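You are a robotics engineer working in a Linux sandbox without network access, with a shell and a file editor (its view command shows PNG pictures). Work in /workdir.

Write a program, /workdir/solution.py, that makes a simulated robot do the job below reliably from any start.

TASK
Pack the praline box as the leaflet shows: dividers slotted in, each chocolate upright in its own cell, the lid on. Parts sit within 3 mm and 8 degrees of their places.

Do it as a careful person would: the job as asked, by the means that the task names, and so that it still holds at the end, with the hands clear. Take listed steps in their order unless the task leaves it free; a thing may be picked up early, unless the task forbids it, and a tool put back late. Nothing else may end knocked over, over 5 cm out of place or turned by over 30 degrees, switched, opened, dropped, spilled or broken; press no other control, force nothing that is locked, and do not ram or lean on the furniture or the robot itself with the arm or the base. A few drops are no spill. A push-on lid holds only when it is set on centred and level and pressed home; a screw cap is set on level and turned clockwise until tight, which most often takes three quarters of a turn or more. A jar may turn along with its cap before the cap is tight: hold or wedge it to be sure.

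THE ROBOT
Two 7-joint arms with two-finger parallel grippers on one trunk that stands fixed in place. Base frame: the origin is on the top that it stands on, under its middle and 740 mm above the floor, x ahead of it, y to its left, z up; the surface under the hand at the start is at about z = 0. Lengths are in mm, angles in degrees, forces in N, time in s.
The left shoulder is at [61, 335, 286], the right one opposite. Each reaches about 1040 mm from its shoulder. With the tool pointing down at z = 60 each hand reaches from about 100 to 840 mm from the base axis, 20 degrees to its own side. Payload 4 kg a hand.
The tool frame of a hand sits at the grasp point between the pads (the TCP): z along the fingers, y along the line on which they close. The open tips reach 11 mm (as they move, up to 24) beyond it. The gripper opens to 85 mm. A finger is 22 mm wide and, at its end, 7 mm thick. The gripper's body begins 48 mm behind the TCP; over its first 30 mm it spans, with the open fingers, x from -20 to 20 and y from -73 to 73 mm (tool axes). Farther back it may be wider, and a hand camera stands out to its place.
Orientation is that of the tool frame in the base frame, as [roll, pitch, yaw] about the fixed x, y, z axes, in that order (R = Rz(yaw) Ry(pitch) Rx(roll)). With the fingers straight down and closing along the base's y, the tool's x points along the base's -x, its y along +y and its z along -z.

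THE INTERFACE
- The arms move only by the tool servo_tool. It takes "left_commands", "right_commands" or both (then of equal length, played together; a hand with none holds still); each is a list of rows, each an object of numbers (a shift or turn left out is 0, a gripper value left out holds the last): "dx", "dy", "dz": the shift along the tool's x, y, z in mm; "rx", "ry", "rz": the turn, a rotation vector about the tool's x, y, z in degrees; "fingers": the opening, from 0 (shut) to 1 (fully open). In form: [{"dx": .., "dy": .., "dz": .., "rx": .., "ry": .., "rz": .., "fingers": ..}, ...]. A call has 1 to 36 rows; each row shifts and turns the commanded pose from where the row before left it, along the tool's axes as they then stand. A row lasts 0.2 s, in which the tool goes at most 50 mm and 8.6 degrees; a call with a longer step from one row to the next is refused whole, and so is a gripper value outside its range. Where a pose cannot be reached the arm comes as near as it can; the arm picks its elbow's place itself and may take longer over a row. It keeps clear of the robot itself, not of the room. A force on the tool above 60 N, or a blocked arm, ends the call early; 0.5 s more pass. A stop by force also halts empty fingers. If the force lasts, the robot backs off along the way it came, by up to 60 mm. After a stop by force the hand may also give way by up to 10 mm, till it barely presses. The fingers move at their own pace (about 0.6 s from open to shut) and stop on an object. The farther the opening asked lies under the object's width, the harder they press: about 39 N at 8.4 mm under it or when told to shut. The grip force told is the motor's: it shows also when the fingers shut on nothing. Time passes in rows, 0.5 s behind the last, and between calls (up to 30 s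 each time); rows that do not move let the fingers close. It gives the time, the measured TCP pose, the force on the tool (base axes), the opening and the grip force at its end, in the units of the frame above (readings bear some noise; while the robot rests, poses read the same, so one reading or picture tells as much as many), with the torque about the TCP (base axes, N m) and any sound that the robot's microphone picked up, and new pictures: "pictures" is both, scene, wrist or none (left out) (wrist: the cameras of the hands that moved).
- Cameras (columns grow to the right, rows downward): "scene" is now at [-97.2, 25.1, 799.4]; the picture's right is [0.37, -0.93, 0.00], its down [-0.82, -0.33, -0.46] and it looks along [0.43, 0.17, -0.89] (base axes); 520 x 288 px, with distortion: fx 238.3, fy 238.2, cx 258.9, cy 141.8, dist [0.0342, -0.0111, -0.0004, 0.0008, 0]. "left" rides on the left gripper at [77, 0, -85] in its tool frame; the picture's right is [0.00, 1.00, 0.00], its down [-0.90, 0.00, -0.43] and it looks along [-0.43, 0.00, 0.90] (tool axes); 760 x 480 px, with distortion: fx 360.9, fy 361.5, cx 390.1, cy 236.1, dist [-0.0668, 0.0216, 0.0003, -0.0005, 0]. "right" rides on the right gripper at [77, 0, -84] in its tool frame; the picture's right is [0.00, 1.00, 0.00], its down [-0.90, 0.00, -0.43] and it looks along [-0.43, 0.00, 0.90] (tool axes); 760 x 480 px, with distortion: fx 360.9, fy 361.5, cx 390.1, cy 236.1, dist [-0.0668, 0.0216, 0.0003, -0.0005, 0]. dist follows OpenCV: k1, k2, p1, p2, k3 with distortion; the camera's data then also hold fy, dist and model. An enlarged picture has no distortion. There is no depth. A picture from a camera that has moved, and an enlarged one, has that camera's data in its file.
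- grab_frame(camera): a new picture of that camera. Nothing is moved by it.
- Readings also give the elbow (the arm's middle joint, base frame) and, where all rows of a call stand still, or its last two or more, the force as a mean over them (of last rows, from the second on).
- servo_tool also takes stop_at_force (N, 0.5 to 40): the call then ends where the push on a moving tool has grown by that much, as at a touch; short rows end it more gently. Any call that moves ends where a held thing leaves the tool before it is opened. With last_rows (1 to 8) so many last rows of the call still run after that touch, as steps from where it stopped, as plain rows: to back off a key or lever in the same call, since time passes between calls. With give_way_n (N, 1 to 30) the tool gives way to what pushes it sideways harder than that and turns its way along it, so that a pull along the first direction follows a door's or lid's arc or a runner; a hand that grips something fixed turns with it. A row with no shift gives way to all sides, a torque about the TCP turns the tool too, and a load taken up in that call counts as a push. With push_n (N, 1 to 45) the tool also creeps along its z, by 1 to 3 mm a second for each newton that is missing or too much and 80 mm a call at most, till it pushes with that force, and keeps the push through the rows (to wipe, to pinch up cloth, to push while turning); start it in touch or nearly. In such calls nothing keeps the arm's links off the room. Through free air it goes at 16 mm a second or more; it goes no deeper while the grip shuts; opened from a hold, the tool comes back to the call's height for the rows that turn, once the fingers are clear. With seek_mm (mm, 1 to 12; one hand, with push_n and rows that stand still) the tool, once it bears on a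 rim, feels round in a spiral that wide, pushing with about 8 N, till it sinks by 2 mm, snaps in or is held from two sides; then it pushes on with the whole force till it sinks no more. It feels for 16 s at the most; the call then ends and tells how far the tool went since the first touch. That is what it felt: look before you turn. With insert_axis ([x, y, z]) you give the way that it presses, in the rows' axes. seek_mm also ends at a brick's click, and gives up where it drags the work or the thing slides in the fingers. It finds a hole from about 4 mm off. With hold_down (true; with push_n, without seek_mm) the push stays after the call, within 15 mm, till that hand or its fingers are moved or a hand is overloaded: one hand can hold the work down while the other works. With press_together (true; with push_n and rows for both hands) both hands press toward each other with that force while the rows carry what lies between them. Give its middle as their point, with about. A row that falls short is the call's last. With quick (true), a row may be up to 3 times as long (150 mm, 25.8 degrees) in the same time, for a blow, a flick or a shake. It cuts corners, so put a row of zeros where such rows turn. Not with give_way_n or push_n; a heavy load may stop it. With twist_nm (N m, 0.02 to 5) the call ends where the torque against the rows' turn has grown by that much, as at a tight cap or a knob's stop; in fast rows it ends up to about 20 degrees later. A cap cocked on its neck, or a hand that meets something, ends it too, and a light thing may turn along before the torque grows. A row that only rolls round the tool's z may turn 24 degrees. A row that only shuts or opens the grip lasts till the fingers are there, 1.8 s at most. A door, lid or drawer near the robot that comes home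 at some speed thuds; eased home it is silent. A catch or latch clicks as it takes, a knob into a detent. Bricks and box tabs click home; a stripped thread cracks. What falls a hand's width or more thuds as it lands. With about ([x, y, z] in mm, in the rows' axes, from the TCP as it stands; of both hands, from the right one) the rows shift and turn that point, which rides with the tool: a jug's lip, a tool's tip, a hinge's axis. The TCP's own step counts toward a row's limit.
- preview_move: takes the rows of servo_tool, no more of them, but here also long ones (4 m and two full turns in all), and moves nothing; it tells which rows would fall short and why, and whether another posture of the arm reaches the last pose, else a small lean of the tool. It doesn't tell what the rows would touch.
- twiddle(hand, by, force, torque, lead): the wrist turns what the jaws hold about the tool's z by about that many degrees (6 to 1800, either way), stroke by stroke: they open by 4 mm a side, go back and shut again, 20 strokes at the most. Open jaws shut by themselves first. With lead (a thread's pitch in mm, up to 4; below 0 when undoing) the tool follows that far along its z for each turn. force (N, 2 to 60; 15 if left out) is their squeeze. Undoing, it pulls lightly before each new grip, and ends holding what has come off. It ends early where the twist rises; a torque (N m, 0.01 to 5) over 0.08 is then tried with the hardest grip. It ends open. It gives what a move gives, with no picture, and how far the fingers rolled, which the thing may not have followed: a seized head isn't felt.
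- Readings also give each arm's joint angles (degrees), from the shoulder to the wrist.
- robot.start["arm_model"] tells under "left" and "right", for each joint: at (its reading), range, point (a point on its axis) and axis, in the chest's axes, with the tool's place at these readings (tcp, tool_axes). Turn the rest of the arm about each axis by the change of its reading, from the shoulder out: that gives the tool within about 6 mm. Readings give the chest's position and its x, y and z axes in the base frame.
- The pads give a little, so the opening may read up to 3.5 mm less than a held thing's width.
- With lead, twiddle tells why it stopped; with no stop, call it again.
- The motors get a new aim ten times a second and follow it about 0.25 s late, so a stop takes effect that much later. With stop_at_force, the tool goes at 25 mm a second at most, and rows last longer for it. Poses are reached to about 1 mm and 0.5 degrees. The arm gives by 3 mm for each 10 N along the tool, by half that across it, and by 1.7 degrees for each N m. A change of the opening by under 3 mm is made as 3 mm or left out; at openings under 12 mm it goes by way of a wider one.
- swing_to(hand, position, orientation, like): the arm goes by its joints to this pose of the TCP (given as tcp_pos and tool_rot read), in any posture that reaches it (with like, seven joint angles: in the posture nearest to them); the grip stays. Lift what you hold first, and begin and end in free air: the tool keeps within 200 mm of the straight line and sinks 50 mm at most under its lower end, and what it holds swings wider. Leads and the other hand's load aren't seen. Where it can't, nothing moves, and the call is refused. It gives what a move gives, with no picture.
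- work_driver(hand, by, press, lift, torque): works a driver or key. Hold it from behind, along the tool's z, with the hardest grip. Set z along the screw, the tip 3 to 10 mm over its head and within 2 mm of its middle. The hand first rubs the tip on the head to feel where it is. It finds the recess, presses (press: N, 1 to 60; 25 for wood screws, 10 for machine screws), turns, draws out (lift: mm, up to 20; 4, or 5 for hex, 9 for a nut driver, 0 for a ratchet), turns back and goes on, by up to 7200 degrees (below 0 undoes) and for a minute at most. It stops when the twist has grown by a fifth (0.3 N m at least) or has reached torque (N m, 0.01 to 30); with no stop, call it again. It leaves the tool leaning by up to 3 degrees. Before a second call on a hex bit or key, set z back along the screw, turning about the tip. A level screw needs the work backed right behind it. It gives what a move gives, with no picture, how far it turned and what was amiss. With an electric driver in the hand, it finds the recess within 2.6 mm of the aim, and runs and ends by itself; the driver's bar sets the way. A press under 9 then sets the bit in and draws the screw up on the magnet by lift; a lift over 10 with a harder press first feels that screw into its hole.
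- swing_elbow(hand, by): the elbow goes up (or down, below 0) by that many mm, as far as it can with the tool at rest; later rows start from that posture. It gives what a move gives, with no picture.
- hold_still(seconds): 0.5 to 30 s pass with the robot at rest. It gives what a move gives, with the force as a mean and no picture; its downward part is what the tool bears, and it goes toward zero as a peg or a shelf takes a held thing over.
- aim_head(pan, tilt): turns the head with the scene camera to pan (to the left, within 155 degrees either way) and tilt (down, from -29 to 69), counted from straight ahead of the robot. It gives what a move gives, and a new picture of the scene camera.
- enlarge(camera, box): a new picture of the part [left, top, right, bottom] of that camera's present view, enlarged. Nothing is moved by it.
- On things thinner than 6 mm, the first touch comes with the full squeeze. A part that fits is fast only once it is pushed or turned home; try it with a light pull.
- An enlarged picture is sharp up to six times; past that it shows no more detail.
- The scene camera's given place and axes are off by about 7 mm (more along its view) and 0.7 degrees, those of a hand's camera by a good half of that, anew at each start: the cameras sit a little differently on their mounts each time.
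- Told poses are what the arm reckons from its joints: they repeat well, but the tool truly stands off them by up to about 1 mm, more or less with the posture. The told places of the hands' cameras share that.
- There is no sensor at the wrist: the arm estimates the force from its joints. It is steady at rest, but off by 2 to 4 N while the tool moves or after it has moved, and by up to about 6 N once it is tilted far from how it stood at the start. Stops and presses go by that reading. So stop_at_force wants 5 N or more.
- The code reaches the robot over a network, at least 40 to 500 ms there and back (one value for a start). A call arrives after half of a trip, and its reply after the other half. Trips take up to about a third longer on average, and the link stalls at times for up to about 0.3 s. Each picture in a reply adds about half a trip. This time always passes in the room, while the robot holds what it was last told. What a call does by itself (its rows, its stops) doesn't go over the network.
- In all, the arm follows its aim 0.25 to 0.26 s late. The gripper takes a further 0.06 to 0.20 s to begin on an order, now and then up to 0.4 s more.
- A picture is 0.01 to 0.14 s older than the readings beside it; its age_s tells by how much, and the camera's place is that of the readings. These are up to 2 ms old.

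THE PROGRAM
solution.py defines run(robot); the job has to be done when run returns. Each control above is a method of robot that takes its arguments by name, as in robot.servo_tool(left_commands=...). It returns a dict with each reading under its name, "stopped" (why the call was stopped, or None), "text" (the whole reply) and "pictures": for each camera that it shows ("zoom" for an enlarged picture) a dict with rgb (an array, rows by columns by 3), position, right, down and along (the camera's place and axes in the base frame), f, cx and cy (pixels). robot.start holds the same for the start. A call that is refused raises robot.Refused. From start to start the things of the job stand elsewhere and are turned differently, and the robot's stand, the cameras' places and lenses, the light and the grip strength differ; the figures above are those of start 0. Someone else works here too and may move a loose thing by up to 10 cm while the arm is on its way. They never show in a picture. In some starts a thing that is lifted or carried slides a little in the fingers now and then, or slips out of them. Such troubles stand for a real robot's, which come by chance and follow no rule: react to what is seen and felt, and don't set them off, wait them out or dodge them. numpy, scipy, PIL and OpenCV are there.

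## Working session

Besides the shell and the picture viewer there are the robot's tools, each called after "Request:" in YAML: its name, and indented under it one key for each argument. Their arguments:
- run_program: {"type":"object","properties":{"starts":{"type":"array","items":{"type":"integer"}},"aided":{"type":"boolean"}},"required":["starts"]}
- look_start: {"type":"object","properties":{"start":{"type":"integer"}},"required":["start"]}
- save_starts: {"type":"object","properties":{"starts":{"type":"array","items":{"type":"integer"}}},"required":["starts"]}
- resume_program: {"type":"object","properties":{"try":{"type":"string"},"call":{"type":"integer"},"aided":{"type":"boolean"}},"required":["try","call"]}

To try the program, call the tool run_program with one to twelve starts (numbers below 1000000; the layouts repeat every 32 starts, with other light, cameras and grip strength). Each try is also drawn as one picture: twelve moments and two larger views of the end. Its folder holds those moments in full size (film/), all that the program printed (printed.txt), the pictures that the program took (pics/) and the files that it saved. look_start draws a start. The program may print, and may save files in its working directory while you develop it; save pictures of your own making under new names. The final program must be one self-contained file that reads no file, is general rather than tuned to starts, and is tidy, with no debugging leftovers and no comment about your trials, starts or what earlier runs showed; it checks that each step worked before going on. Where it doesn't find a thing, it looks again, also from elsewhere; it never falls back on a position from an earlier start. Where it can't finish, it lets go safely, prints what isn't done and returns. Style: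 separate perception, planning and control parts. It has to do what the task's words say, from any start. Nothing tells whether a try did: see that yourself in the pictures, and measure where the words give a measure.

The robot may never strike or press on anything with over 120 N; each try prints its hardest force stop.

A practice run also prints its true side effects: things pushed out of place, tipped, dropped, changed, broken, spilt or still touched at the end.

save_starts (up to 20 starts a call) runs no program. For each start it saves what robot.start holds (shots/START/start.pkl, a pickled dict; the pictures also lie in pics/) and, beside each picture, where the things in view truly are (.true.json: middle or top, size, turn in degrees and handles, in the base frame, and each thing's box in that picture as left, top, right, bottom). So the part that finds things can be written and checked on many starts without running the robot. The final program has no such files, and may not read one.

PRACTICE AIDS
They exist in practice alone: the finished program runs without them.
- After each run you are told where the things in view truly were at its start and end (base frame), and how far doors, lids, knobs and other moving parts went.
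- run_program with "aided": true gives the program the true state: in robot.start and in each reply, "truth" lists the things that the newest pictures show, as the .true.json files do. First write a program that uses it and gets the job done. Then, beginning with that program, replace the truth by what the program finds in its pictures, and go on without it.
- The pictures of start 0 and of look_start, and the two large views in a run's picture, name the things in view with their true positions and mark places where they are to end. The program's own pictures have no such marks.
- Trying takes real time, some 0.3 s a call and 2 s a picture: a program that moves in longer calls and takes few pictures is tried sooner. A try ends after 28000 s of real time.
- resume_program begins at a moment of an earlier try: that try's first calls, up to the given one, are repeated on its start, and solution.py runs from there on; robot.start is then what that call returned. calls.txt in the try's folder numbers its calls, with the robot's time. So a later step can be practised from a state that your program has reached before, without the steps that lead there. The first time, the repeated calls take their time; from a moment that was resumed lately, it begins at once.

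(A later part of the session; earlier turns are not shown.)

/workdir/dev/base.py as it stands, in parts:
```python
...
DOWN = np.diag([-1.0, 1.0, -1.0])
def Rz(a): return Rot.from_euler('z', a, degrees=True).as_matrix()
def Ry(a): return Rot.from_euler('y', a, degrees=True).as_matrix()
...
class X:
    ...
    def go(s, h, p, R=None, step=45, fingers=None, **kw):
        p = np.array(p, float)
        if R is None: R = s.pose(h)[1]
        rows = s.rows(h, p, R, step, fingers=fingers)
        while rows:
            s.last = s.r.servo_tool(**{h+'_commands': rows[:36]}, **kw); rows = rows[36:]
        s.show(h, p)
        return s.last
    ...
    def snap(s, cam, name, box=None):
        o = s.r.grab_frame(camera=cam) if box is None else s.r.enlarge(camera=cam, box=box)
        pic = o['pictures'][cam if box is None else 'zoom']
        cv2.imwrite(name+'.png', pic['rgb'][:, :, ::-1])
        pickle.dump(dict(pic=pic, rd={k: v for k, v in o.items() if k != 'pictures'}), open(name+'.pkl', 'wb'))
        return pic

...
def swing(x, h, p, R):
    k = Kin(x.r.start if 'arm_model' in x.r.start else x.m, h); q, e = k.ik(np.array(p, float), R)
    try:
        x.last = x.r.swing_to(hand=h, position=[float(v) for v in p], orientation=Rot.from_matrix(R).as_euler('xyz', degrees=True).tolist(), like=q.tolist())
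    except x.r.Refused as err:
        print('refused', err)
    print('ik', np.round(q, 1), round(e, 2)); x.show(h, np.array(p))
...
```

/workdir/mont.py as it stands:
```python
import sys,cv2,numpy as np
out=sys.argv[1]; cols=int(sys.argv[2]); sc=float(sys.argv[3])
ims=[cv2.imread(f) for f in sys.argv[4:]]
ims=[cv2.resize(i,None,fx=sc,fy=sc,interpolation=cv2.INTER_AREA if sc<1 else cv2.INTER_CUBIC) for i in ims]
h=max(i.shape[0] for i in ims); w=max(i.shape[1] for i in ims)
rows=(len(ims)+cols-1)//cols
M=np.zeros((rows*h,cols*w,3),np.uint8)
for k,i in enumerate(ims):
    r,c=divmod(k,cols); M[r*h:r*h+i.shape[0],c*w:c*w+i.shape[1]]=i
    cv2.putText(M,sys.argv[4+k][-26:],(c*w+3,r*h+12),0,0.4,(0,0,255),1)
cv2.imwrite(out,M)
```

View /workdir/v/a.png

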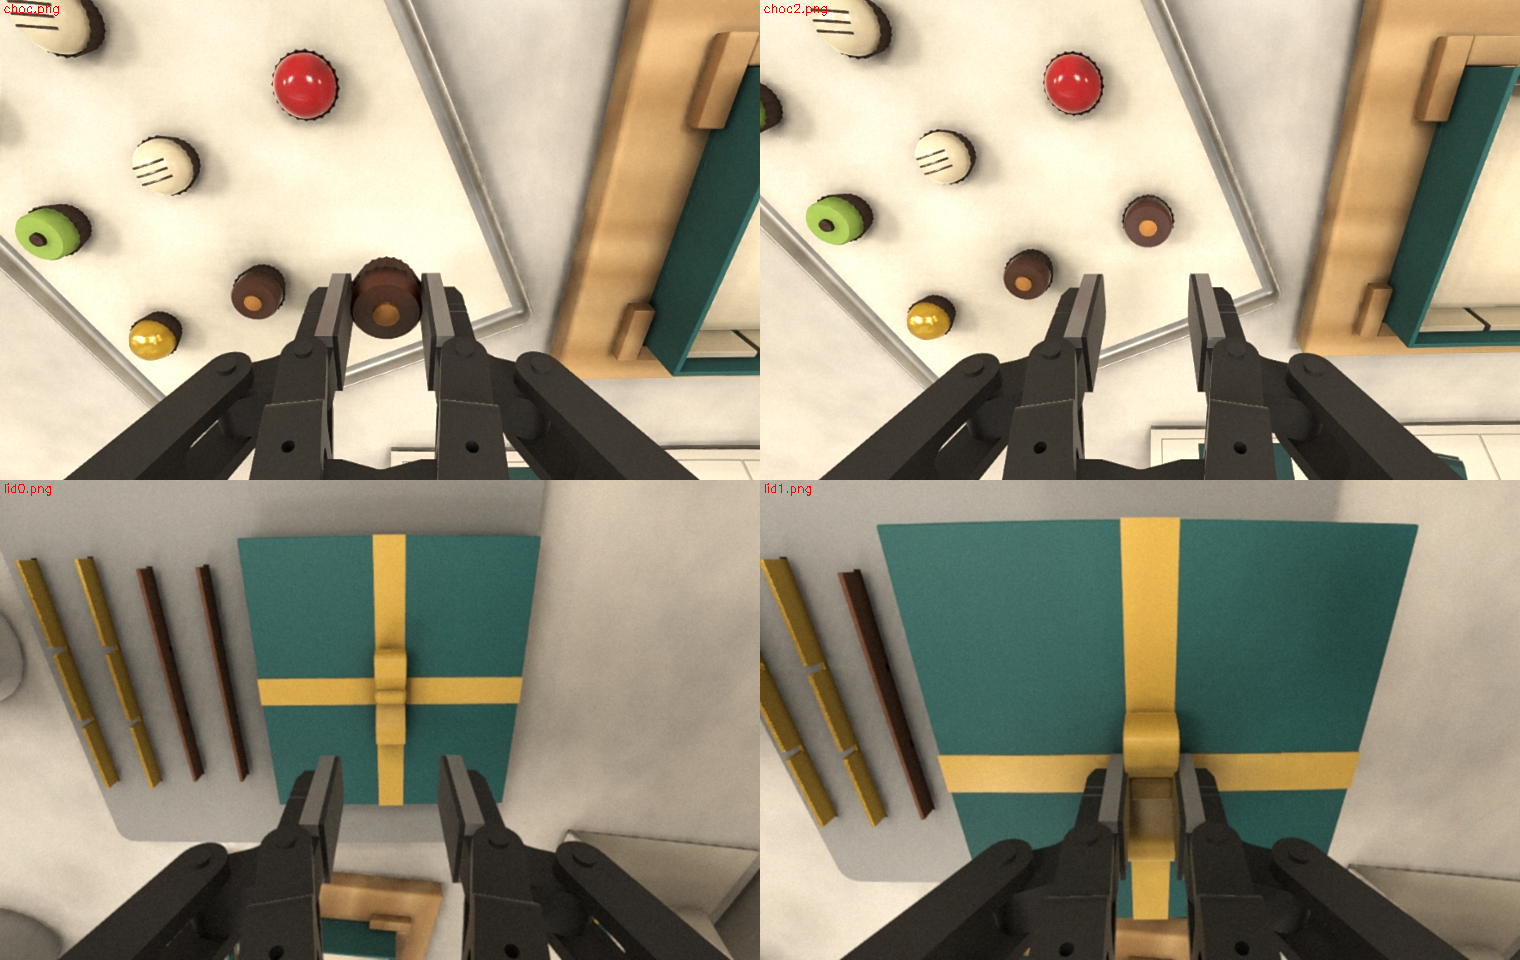

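```bash
cd /workdir; cat > dev/e8.py <<'E'
def run(robot):
    x = X(robot); h='right'
    swing(x,'left', [300, 450, 300], Rz(20)@DOWN)
    swing(x,h, [360, -200, 250], Rz(60)@DOWN)
    for name,p in [('cherry',(327,-193)),('haz',(405,-213)),('foil',(366,-368)),('pist',(288,-348))]:
        R=Rz(70)@DOWN if name in('cherry','haz') else Rz(70)@Ry(0)@DOWN
        if name=='pist': p=(288,-348); R=Rz(20)@Ry(10)@DOWN
        off=-R[:,2]*23
        x.go(h,np.array([*p,70])+off,R,fingers=36/85)
        for z in (23,20,17,14,11):
            x.go(h,np.array([*p,z])+off,R,step=20,fingers=33/85)
            x.last=robot.servo_tool(right_commands=[dict(fingers=21/85)]); print('W',name,z,x.last['right_tcp_pos'],x.last['right_grip_width'],x.last['right_grasp_force'])
            if z==11: break
            x.last=robot.servo_tool(right_commands=[dict(fingers=33/85)])
        x.go(h,np.array([*p,70])+off,R,step=20)
        x.snap(h,'h'+name)
        if name=='cherry':
            x.go(h,[330,-50,200],Rz(90)@DOWN)
            swing(x,'left',[330,150,230],Rz(-90)@Ry(-60)@DOWN)
            x.go(h,[330,-50,200],Rz(0)@DOWN)
            x.snap('left','side0')
            x.go(h,[330,-50,200],Rz(90)@DOWN)
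            x.snap('left','side1')
            x.snap('left','side1z',[290,200,490,326])
            swing(x,'left', [300, 450, 300], Rz(20)@DOWN)
            x.go(h,np.array([*p,70])+off,R)
        x.go(h,np.array([*p,11])+off,R,step=20)
        x.last=robot.servo_tool(right_commands=[dict(fingers=36/85)])
        x.go(h,np.array([*p,70])+off,R,step=20)
E
cat dev/base.py dev/e8.py > solution.py
```

```text
(no output)
```

Request:
run_program:
  starts: [18]
  aided: true

```text
start 18: the program ran to its end; ended at 155 s after 91 calls; force stops 0; side effects: none; picture: runs/011_start18/film.png
truly, at the start (base frame, mm): long divider strip middle [202.0, 350.0, 22.0], turned -90.0 degrees; long divider strip middle [235.0, 351.0, 22.0], turned -90.0 degrees; short divider strip middle [268.0, 351.0, 22.0], turned -90.0 degrees; short divider strip middle [301.0, 351.0, 22.0], turned -90.0 degrees; ribboned lid middle [404.0, 352.0, 38.0], turned -90.0 degrees; cherry bonbon middle [327.0, -193.0, 16.0], turned -104.0 degrees; pistachio praline middle [288.0, -348.0, 16.0], turned -64.0 degrees; white truffle middle [308.0, -271.0, 16.0], turned -24.0 degrees; hazelnut praline middle [385.0, -290.0, 16.0], turned 16.0 degrees; foil bonbon middle [366.0, -368.0, 16.0], turned 56.0 degrees; hazelnut praline middle [405.0, -213.0, 16.0], turned 96.0 degrees; white truffle middle [240.0, -253.0, 16.0], turned 136.0 degrees; pistachio praline middle [220.0, -331.0, 16.0], turned 176.0 degrees; cherry bonbon middle [259.0, -176.0, 16.0], turned -144.0 degrees; praline box middle [325.0, 35.0, 34.0], turned -90.0 degrees; packing jig middle [325.0, 35.0, 13.0], turned -90.0 degrees
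truly, at the end (base frame, mm): long divider strip middle [202.0, 350.0, 22.0], turned -90.0 degrees; long divider strip middle [235.0, 351.0, 22.0], turned -90.0 degrees; short divider strip middle [268.0, 351.0, 22.0], turned -90.0 degrees; short divider strip middle [301.0, 351.0, 22.0], turned -90.0 degrees; ribboned lid middle [404.0, 352.0, 38.0], turned -90.0 degrees; cherry bonbon middle [327.0, -193.0, 16.0], turned -103.0 degrees; pistachio praline middle [287.0, -348.0, 16.0], turned -64.0 degrees; white truffle middle [308.0, -271.0, 16.0], turned -24.0 degrees; hazelnut praline middle [385.0, -290.0, 16.0], turned 16.0 degrees; foil bonbon middle [366.0, -368.0, 16.0], turned 55.0 degrees; hazelnut praline middle [406.0, -213.0, 16.0], turned 94.0 degrees; white truffle middle [240.0, -253.0, 16.0], turned 136.0 degrees; pistachio praline middle [220.0, -331.0, 16.0], turned 176.0 degrees; cherry bonbon middle [259.0, -176.0, 16.0], turned -144.0 degrees; praline tray middle [327.0, -275.0, 6.0], turned -104.0 degrees; divider board middle [335.0, 351.0, 10.0], turned -90.0 degrees
2] 26.1 14.0
right t 126.0 want [ 366. -368.   34.] at [366.1, -367.7, 34.1] [179.7, -0.2, -110.0] F [0.4, 1.3, -2.5] w 33.1 0.1 J [27.1, 38.8, 47.7, 133.1, -58.1, 32.9, -42.8] None
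W foil 11 [366.1, -367.8, 34.1] 26.1 13.7
right t 128.9 want [ 366. -368.   93.] at [365.6, -368.7, 93.2] [-179.8, 0.1, -110.0] F [1.7, 1.0, -2.3] w 26.1 14.5 J [36.5, 31.4, 60.6, 130.9, -43.8, 41.2, -54.2] None
right t 130.3 want [ 366. -368.   34.] at [365.9, -367.6, 34.1] [179.9, 0.0, -110.0] F [1.1, 0.6, -1.0] w 26.1 13.9 J [26.8, 38.7, 47.6, 133.3, -58.7, 32.8, -42.0] None
right t 132.5 want [ 366. -368.   93.] at [366.0, -368.0, 93.3] [180.0, 0.1, -110.0] F [1.9, 0.4, -0.8] w 36.0 0.1 J [36.1, 31.2, 59.7, 130.6, -43.0, 41.0, -55.2] None
right t 134.5 want [ 291.8 -346.6   92.7] at [292.0, -346.4, 91.7] [180.0, -9.9, -160.0] F [1.8, 1.3, -2.7] w 36.0 0.0 J [53.3, 41.7, 79.4, 135.8, -44.0, 53.0, -101.9] None
right t 135.9 want [ 291.8 -346.6   45.7] at [290.9, -346.9, 45.7] [180.0, -10.1, -160.0] F [2.3, 2.4, -3.4] w 32.8 0.1 J [46.5, 46.8, 69.2, 138.2, -55.0, 46.9, -94.5] None
W pist 23 [291.1, -346.7, 46.5] 22.0 2.7
right t 138.9 want [ 291.8 -346.6   42.7] at [292.0, -347.0, 42.3] [180.0, -10.1, -160.0] F [2.6, 1.7, -2.7] w 32.8 0.1 J [46.0, 47.3, 68.4, 138.1, -55.9, 46.6, -94.0] None
W pist 20 [292.0, -347.0, 42.4] 26.7 19.2
right t 141.7 want [ 291.8 -346.6   39.7] at [292.3, -346.3, 39.5] [180.0, -10.1, -160.0] F [1.9, 1.9, -2.7] w 33.6 0.0 J [45.8, 47.6, 67.8, 138.2, -56.6, 46.3, -93.7] None
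W pist 17 [292.3, -346.4, 39.5] 27.3 21.7
right t 144.9 want [ 291.8 -346.6   36.7] at [291.3, -346.0, 36.5] [180.0, -10.1, -160.0] F [1.9, 2.1, -2.6] w 32.8 0.1 J [45.4, 48.0, 67.2, 138.4, -57.4, 45.9, -93.1] None
W pist 14 [291.1, -346.1, 36.6] 28.1 22.1
right t 148.2 want [ 291.8 -346.6   33.7] at [292.1, -347.2, 33.8] [-180.0, -10.2, -160.0] F [1.9, 2.2, -3.4] w 32.8 0.1 J [44.9, 48.4, 66.6, 138.3, -58.1, 45.7, -92.6] None
W pist 11 [292.1, -347.4, 33.8] 28.1 21.9
right t 150.9 want [ 291.8 -346.6   92.7] at [291.8, -346.7, 92.7] [-180.0, -9.9, -160.0] F [1.9, 1.5, -2.1] w 28.1 21.8 J [53.4, 41.6, 79.6, 135.7, -43.8, 53.2, -102.0] None
right t 152.3 want [ 291.8 -346.6   33.7] at [291.2, -346.2, 33.9] [179.9, -9.9, -160.1] F [3.1, 1.8, -0.8] w 28.1 21.8 J [44.9, 48.2, 66.5, 138.7, -58.5, 45.4, -92.2] None
right t 154.5 want [ 291.8 -346.6   92.7] at [291.7, -346.3, 93.1] [179.9, -9.8, -160.1] F [1.1, 1.3, -1.8] w 36.5 0.0 J [53.2, 40.9, 79.0, 135.8, -43.4, 52.6, -102.7] None
```

```bash
cd /workdir; d=$(ls -d runs/* | tail -1); grep '^W\|refus' $d/printed.txt | cut -c1-200; cd $d; python3 /workdir/mont.py /workdir/v/a.png 2 1 side0.png side1.png side1z.png hcherry.png hfoil.png hpist.png
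```

```text
W cherry 23 [326.7, -192.8, 47.0] 20.0 1.3
W cherry 20 [327.4, -192.9, 42.9] 25.5 12.6
W cherry 17 [326.8, -193.7, 40.4] 26.1 14.2
W cherry 14 [327.0, -192.3, 37.0] 26.4 16.8
W cherry 11 [327.2, -193.2, 34.1] 26.4 13.5
W haz 23 [406.6, -213.8, 46.8] 21.2 0.7
W haz 20 [404.6, -213.1, 40.7] 27.3 22.1
W haz 17 [405.1, -212.9, 40.1] 27.3 21.6
W haz 14 [405.1, -212.9, 36.7] 28.1 21.7
W haz 11 [404.8, -213.1, 34.9] 28.1 22.7
W foil 23 [366.3, -368.5, 46.4] 21.5 0.2
W foil 20 [365.6, -367.8, 43.0] 24.9 13.1
W foil 17 [366.5, -368.2, 39.8] 25.2 13.5
W foil 14 [365.9, -368.0, 37.2] 26.1 14.0
W foil 11 [366.1, -367.8, 34.1] 26.1 13.7
W pist 23 [291.1, -346.7, 46.5] 22.0 2.7
W pist 20 [292.0, -347.0, 42.4] 26.7 19.2
W pist 17 [292.3, -346.4, 39.5] 27.3 21.7
W pist 14 [291.1, -346.1, 36.6] 28.1 22.1
W pist 11 [292.1, -347.4, 33.8] 28.1 21.9
```

View /workdir/v/a.png

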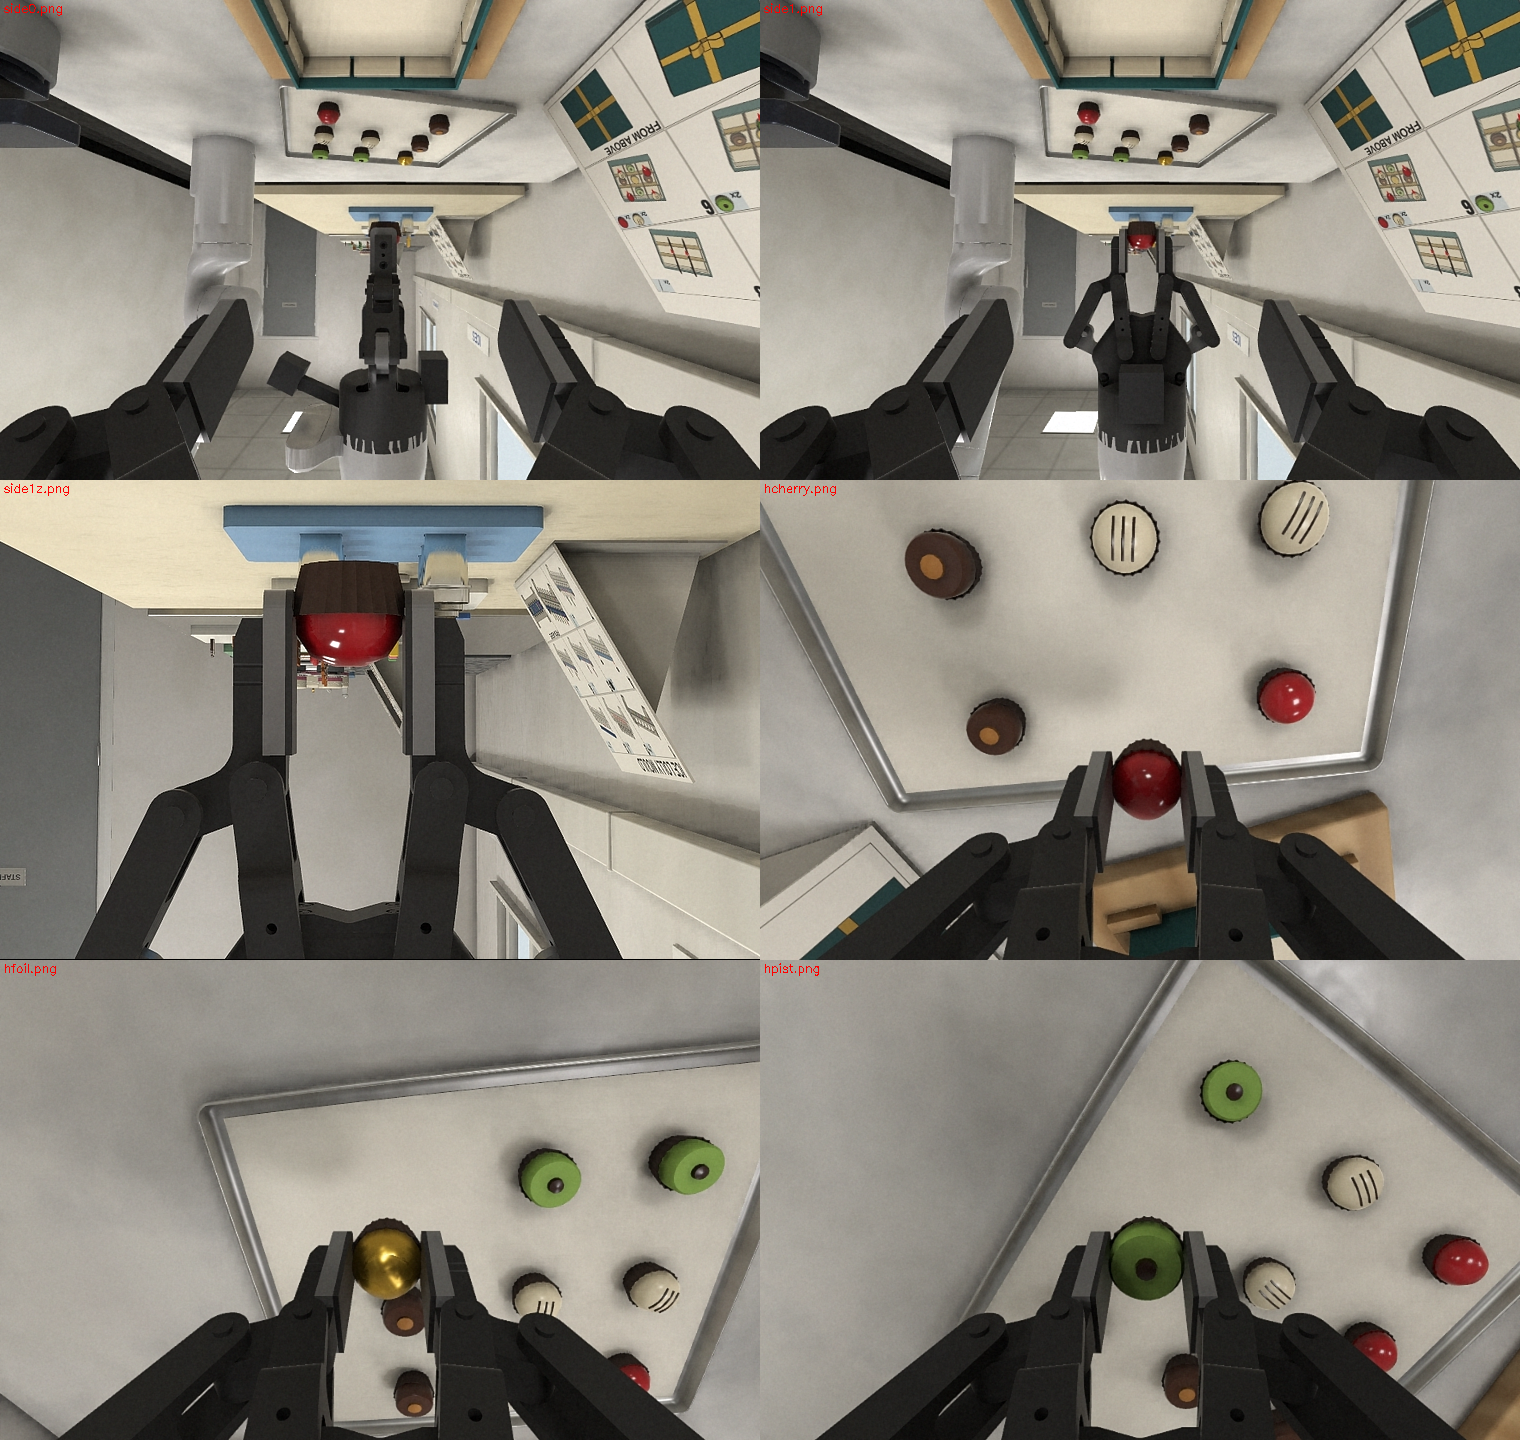

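```bash
cd /workdir; ls; ls runs; wc -l dev/*.py; cat dev/base.py
```

```text
dev
mont.py
pics
runs
shots
solution.py
start0
tab.py
v
002_start1
004_start4
005_start4
006_start4
007_start4
008_start18
009_start18
010_start4
011_start18
   95 dev/base.py
   34 dev/e1.py
   14 dev/e2.py
   16 dev/e3.py
   26 dev/e4.py
   31 dev/e5.py
   18 dev/e6.py
   53 dev/e7.py
   29 dev/e8.py
   24 dev/leafs.py
   10 dev/t1.py
   48 dev/t2.py
   18 dev/t3.py
   25 dev/vis.py
  441 total
import numpy as np, cv2, pickle
from scipy.spatial.transform import Rotation as Rot

def rot_of(rpy): return Rot.from_euler('xyz', rpy, degrees=True).as_matrix()
DOWN = np.diag([-1.0, 1.0, -1.0])
def Rz(a): return Rot.from_euler('z', a, degrees=True).as_matrix()
def Ry(a): return Rot.from_euler('y', a, degrees=True).as_matrix()
def Rx(a): return Rot.from_euler('x', a, degrees=True).as_matrix()

class X:
    def __init__(s, robot):
        s.r = robot; s.last = robot.start; s.n = 0
    def pose(s, h):
        return np.array(s.last[h+'_tcp_pos'], float), rot_of(s.last[h+'_tool_rot'])
    def rows(s, h, p1, R1, step=45, ang=8, fingers=None):
        p0, R0 = s.pose(h)
        rv = Rot.from_matrix(R0.T @ R1).as_rotvec(degrees=True)
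        n = max(1, int(np.ceil(max(np.linalg.norm(p1-p0)/step, np.linalg.norm(rv)/ang))))
        out = []; R = R0
        for i in range(n):
            d = R.T @ (p1-p0)/n
            row = dict(dx=d[0], dy=d[1], dz=d[2], rx=rv[0]/n, ry=rv[1]/n, rz=rv[2]/n)
            row = {k: float(v) for k, v in row.items()}
            if fingers is not None: row['fingers'] = fingers
            out.append(row); R = R @ Rot.from_rotvec(rv/n, degrees=True).as_matrix()
        return out
    def go(s, h, p, R=None, step=45, fingers=None, **kw):
        p = np.array(p, float)
        if R is None: R = s.pose(h)[1]
        rows = s.rows(h, p, R, step, fingers=fingers)
        while rows:
            s.last = s.r.servo_tool(**{h+'_commands': rows[:36]}, **kw); rows = rows[36:]
        s.show(h, p)
        return s.last
    def show(s, h, p=None):
        L = s.last
        print(h, 't', L['time'], 'want', None if p is None else np.round(p,1), 'at', L[h+'_tcp_pos'], L[h+'_tool_rot'], 'F', L[h+'_ft_force'], 'w', L[h+'_grip_width'], L[h+'_grasp_force'], 'J', L[h+'_joint angles'], L['stopped'])
    def grip(s, h, w, n=3):
        s.last = s.r.servo_tool(**{h+'_commands': [dict(fingers=float(np.clip(w/85,0,1)))]+[dict(dx=0.0)]*n}); s.show(h)
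    def snap(s, cam, name, box=None):
        o = s.r.grab_frame(camera=cam) if box is None else s.r.enlarge(camera=cam, box=box)
        pic = o['pictures'][cam if box is None else 'zoom']
        cv2.imwrite(name+'.png', pic['rgb'][:, :, ::-1])
        pickle.dump(dict(pic=pic, rd={k: v for k, v in o.items() if k != 'pictures'}), open(name+'.pkl', 'wb'))
        return pic

class Kin:
    def __init__(s, start, h):
        m = start['arm_model'][h]
        C = np.array(start['chest axes']).T; c = np.array(start['chest position'])
        s.at = np.array(m['at']); s.rng = np.array(m['range'])
        s.pt = np.array(m['point']) @ C.T + c; s.ax = np.array(m['axis']) @ C.T
        s.ax /= np.linalg.norm(s.ax, axis=1)[:, None]
        s.tcp = C @ np.array(m['tcp']) + c; s.R = C @ np.array(m['tool_axes']).T
        s.sg = np.sign(s.ax[0][2])
    def fk(s, q):
        Rs = Rot.from_rotvec(s.ax * np.radians(np.asarray(q) - s.at)[:, None]).as_matrix()
        R = np.eye(3); t = np.zeros(3); P = []; A = []
        for i in range(7):
            P.append(R @ s.pt[i] + t); A.append(R @ s.ax[i])
            t = t + R @ (s.pt[i] - Rs[i] @ s.pt[i]); R = R @ Rs[i]
        return R @ s.tcp + t, R @ s.R, np.array(P), np.array(A)
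    def ik(s, p, R):
        w = np.asarray(p) - 310 * R[:, 2]
        q = np.array([s.sg * np.degrees(np.arctan2(w[1] - s.pt[0][1], w[0] - s.pt[0][0])), 25, 0, 100, 0, 55, 0.])
        R0 = s.fk(q)[1]; a7 = s.fk(q)[3][6]
        q[6] = np.degrees(Rot.from_matrix(R @ R0.T).as_rotvec() @ a7)
        for _ in range(40):
            t, Rq, P, A = s.fk(q)
            e = np.r_[p - t, 300 * Rot.from_matrix(R @ Rq.T).as_rotvec()]
            if np.linalg.norm(e) < 0.05: break
            J = np.vstack([np.cross(A, t - P).T, 300 * A.T]); J[:, 2] = 0
            d = np.degrees(J.T @ np.linalg.solve(J @ J.T + 25 * np.eye(6), e))
            q += d * min(1, 20 / np.abs(d).max())
        q[6] = (q[6] + 180) % 360 - 180
        return q, np.linalg.norm(e)
def swing(x, h, p, R):
    k = Kin(x.r.start if 'arm_model' in x.r.start else x.m, h); q, e = k.ik(np.array(p, float), R)
    try:
        x.last = x.r.swing_to(hand=h, position=[float(v) for v in p], orientation=Rot.from_matrix(R).as_euler('xyz', degrees=True).tolist(), like=q.tolist())
    except x.r.Refused as err:
        print('refused', err)
    print('ik', np.round(q, 1), round(e, 2)); x.show(h, np.array(p))
def fine(x,h,p,R,tol=0.3,n=6):
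    for i in range(n):
        p0,R0=x.pose(h)
        if np.linalg.norm(p0-p)<tol and Rot.from_matrix(R0.T@R).magnitude()<np.radians(0.2): break
        x.go(h,p,R)
def srv(x,h,rows,**kw):
    x.last=x.r.servo_tool(**{h+'_commands':rows},**kw); x.show(h)
    ex={k:v for k,v in x.last.items() if not k.startswith(('left_','right_','chest','head')) and k not in ('text','truth','pictures','time','stopped')}
    print('    T',x.last[h+'_ft_torque'],ex)
def tr(x,key):
    o=x.r.grab_frame(camera='scene')
    print([(t['name'],t['centre'],t['yaw'],t['tilt']) for t in o['truth'] if any(k in t['name'] for k in key)])
```

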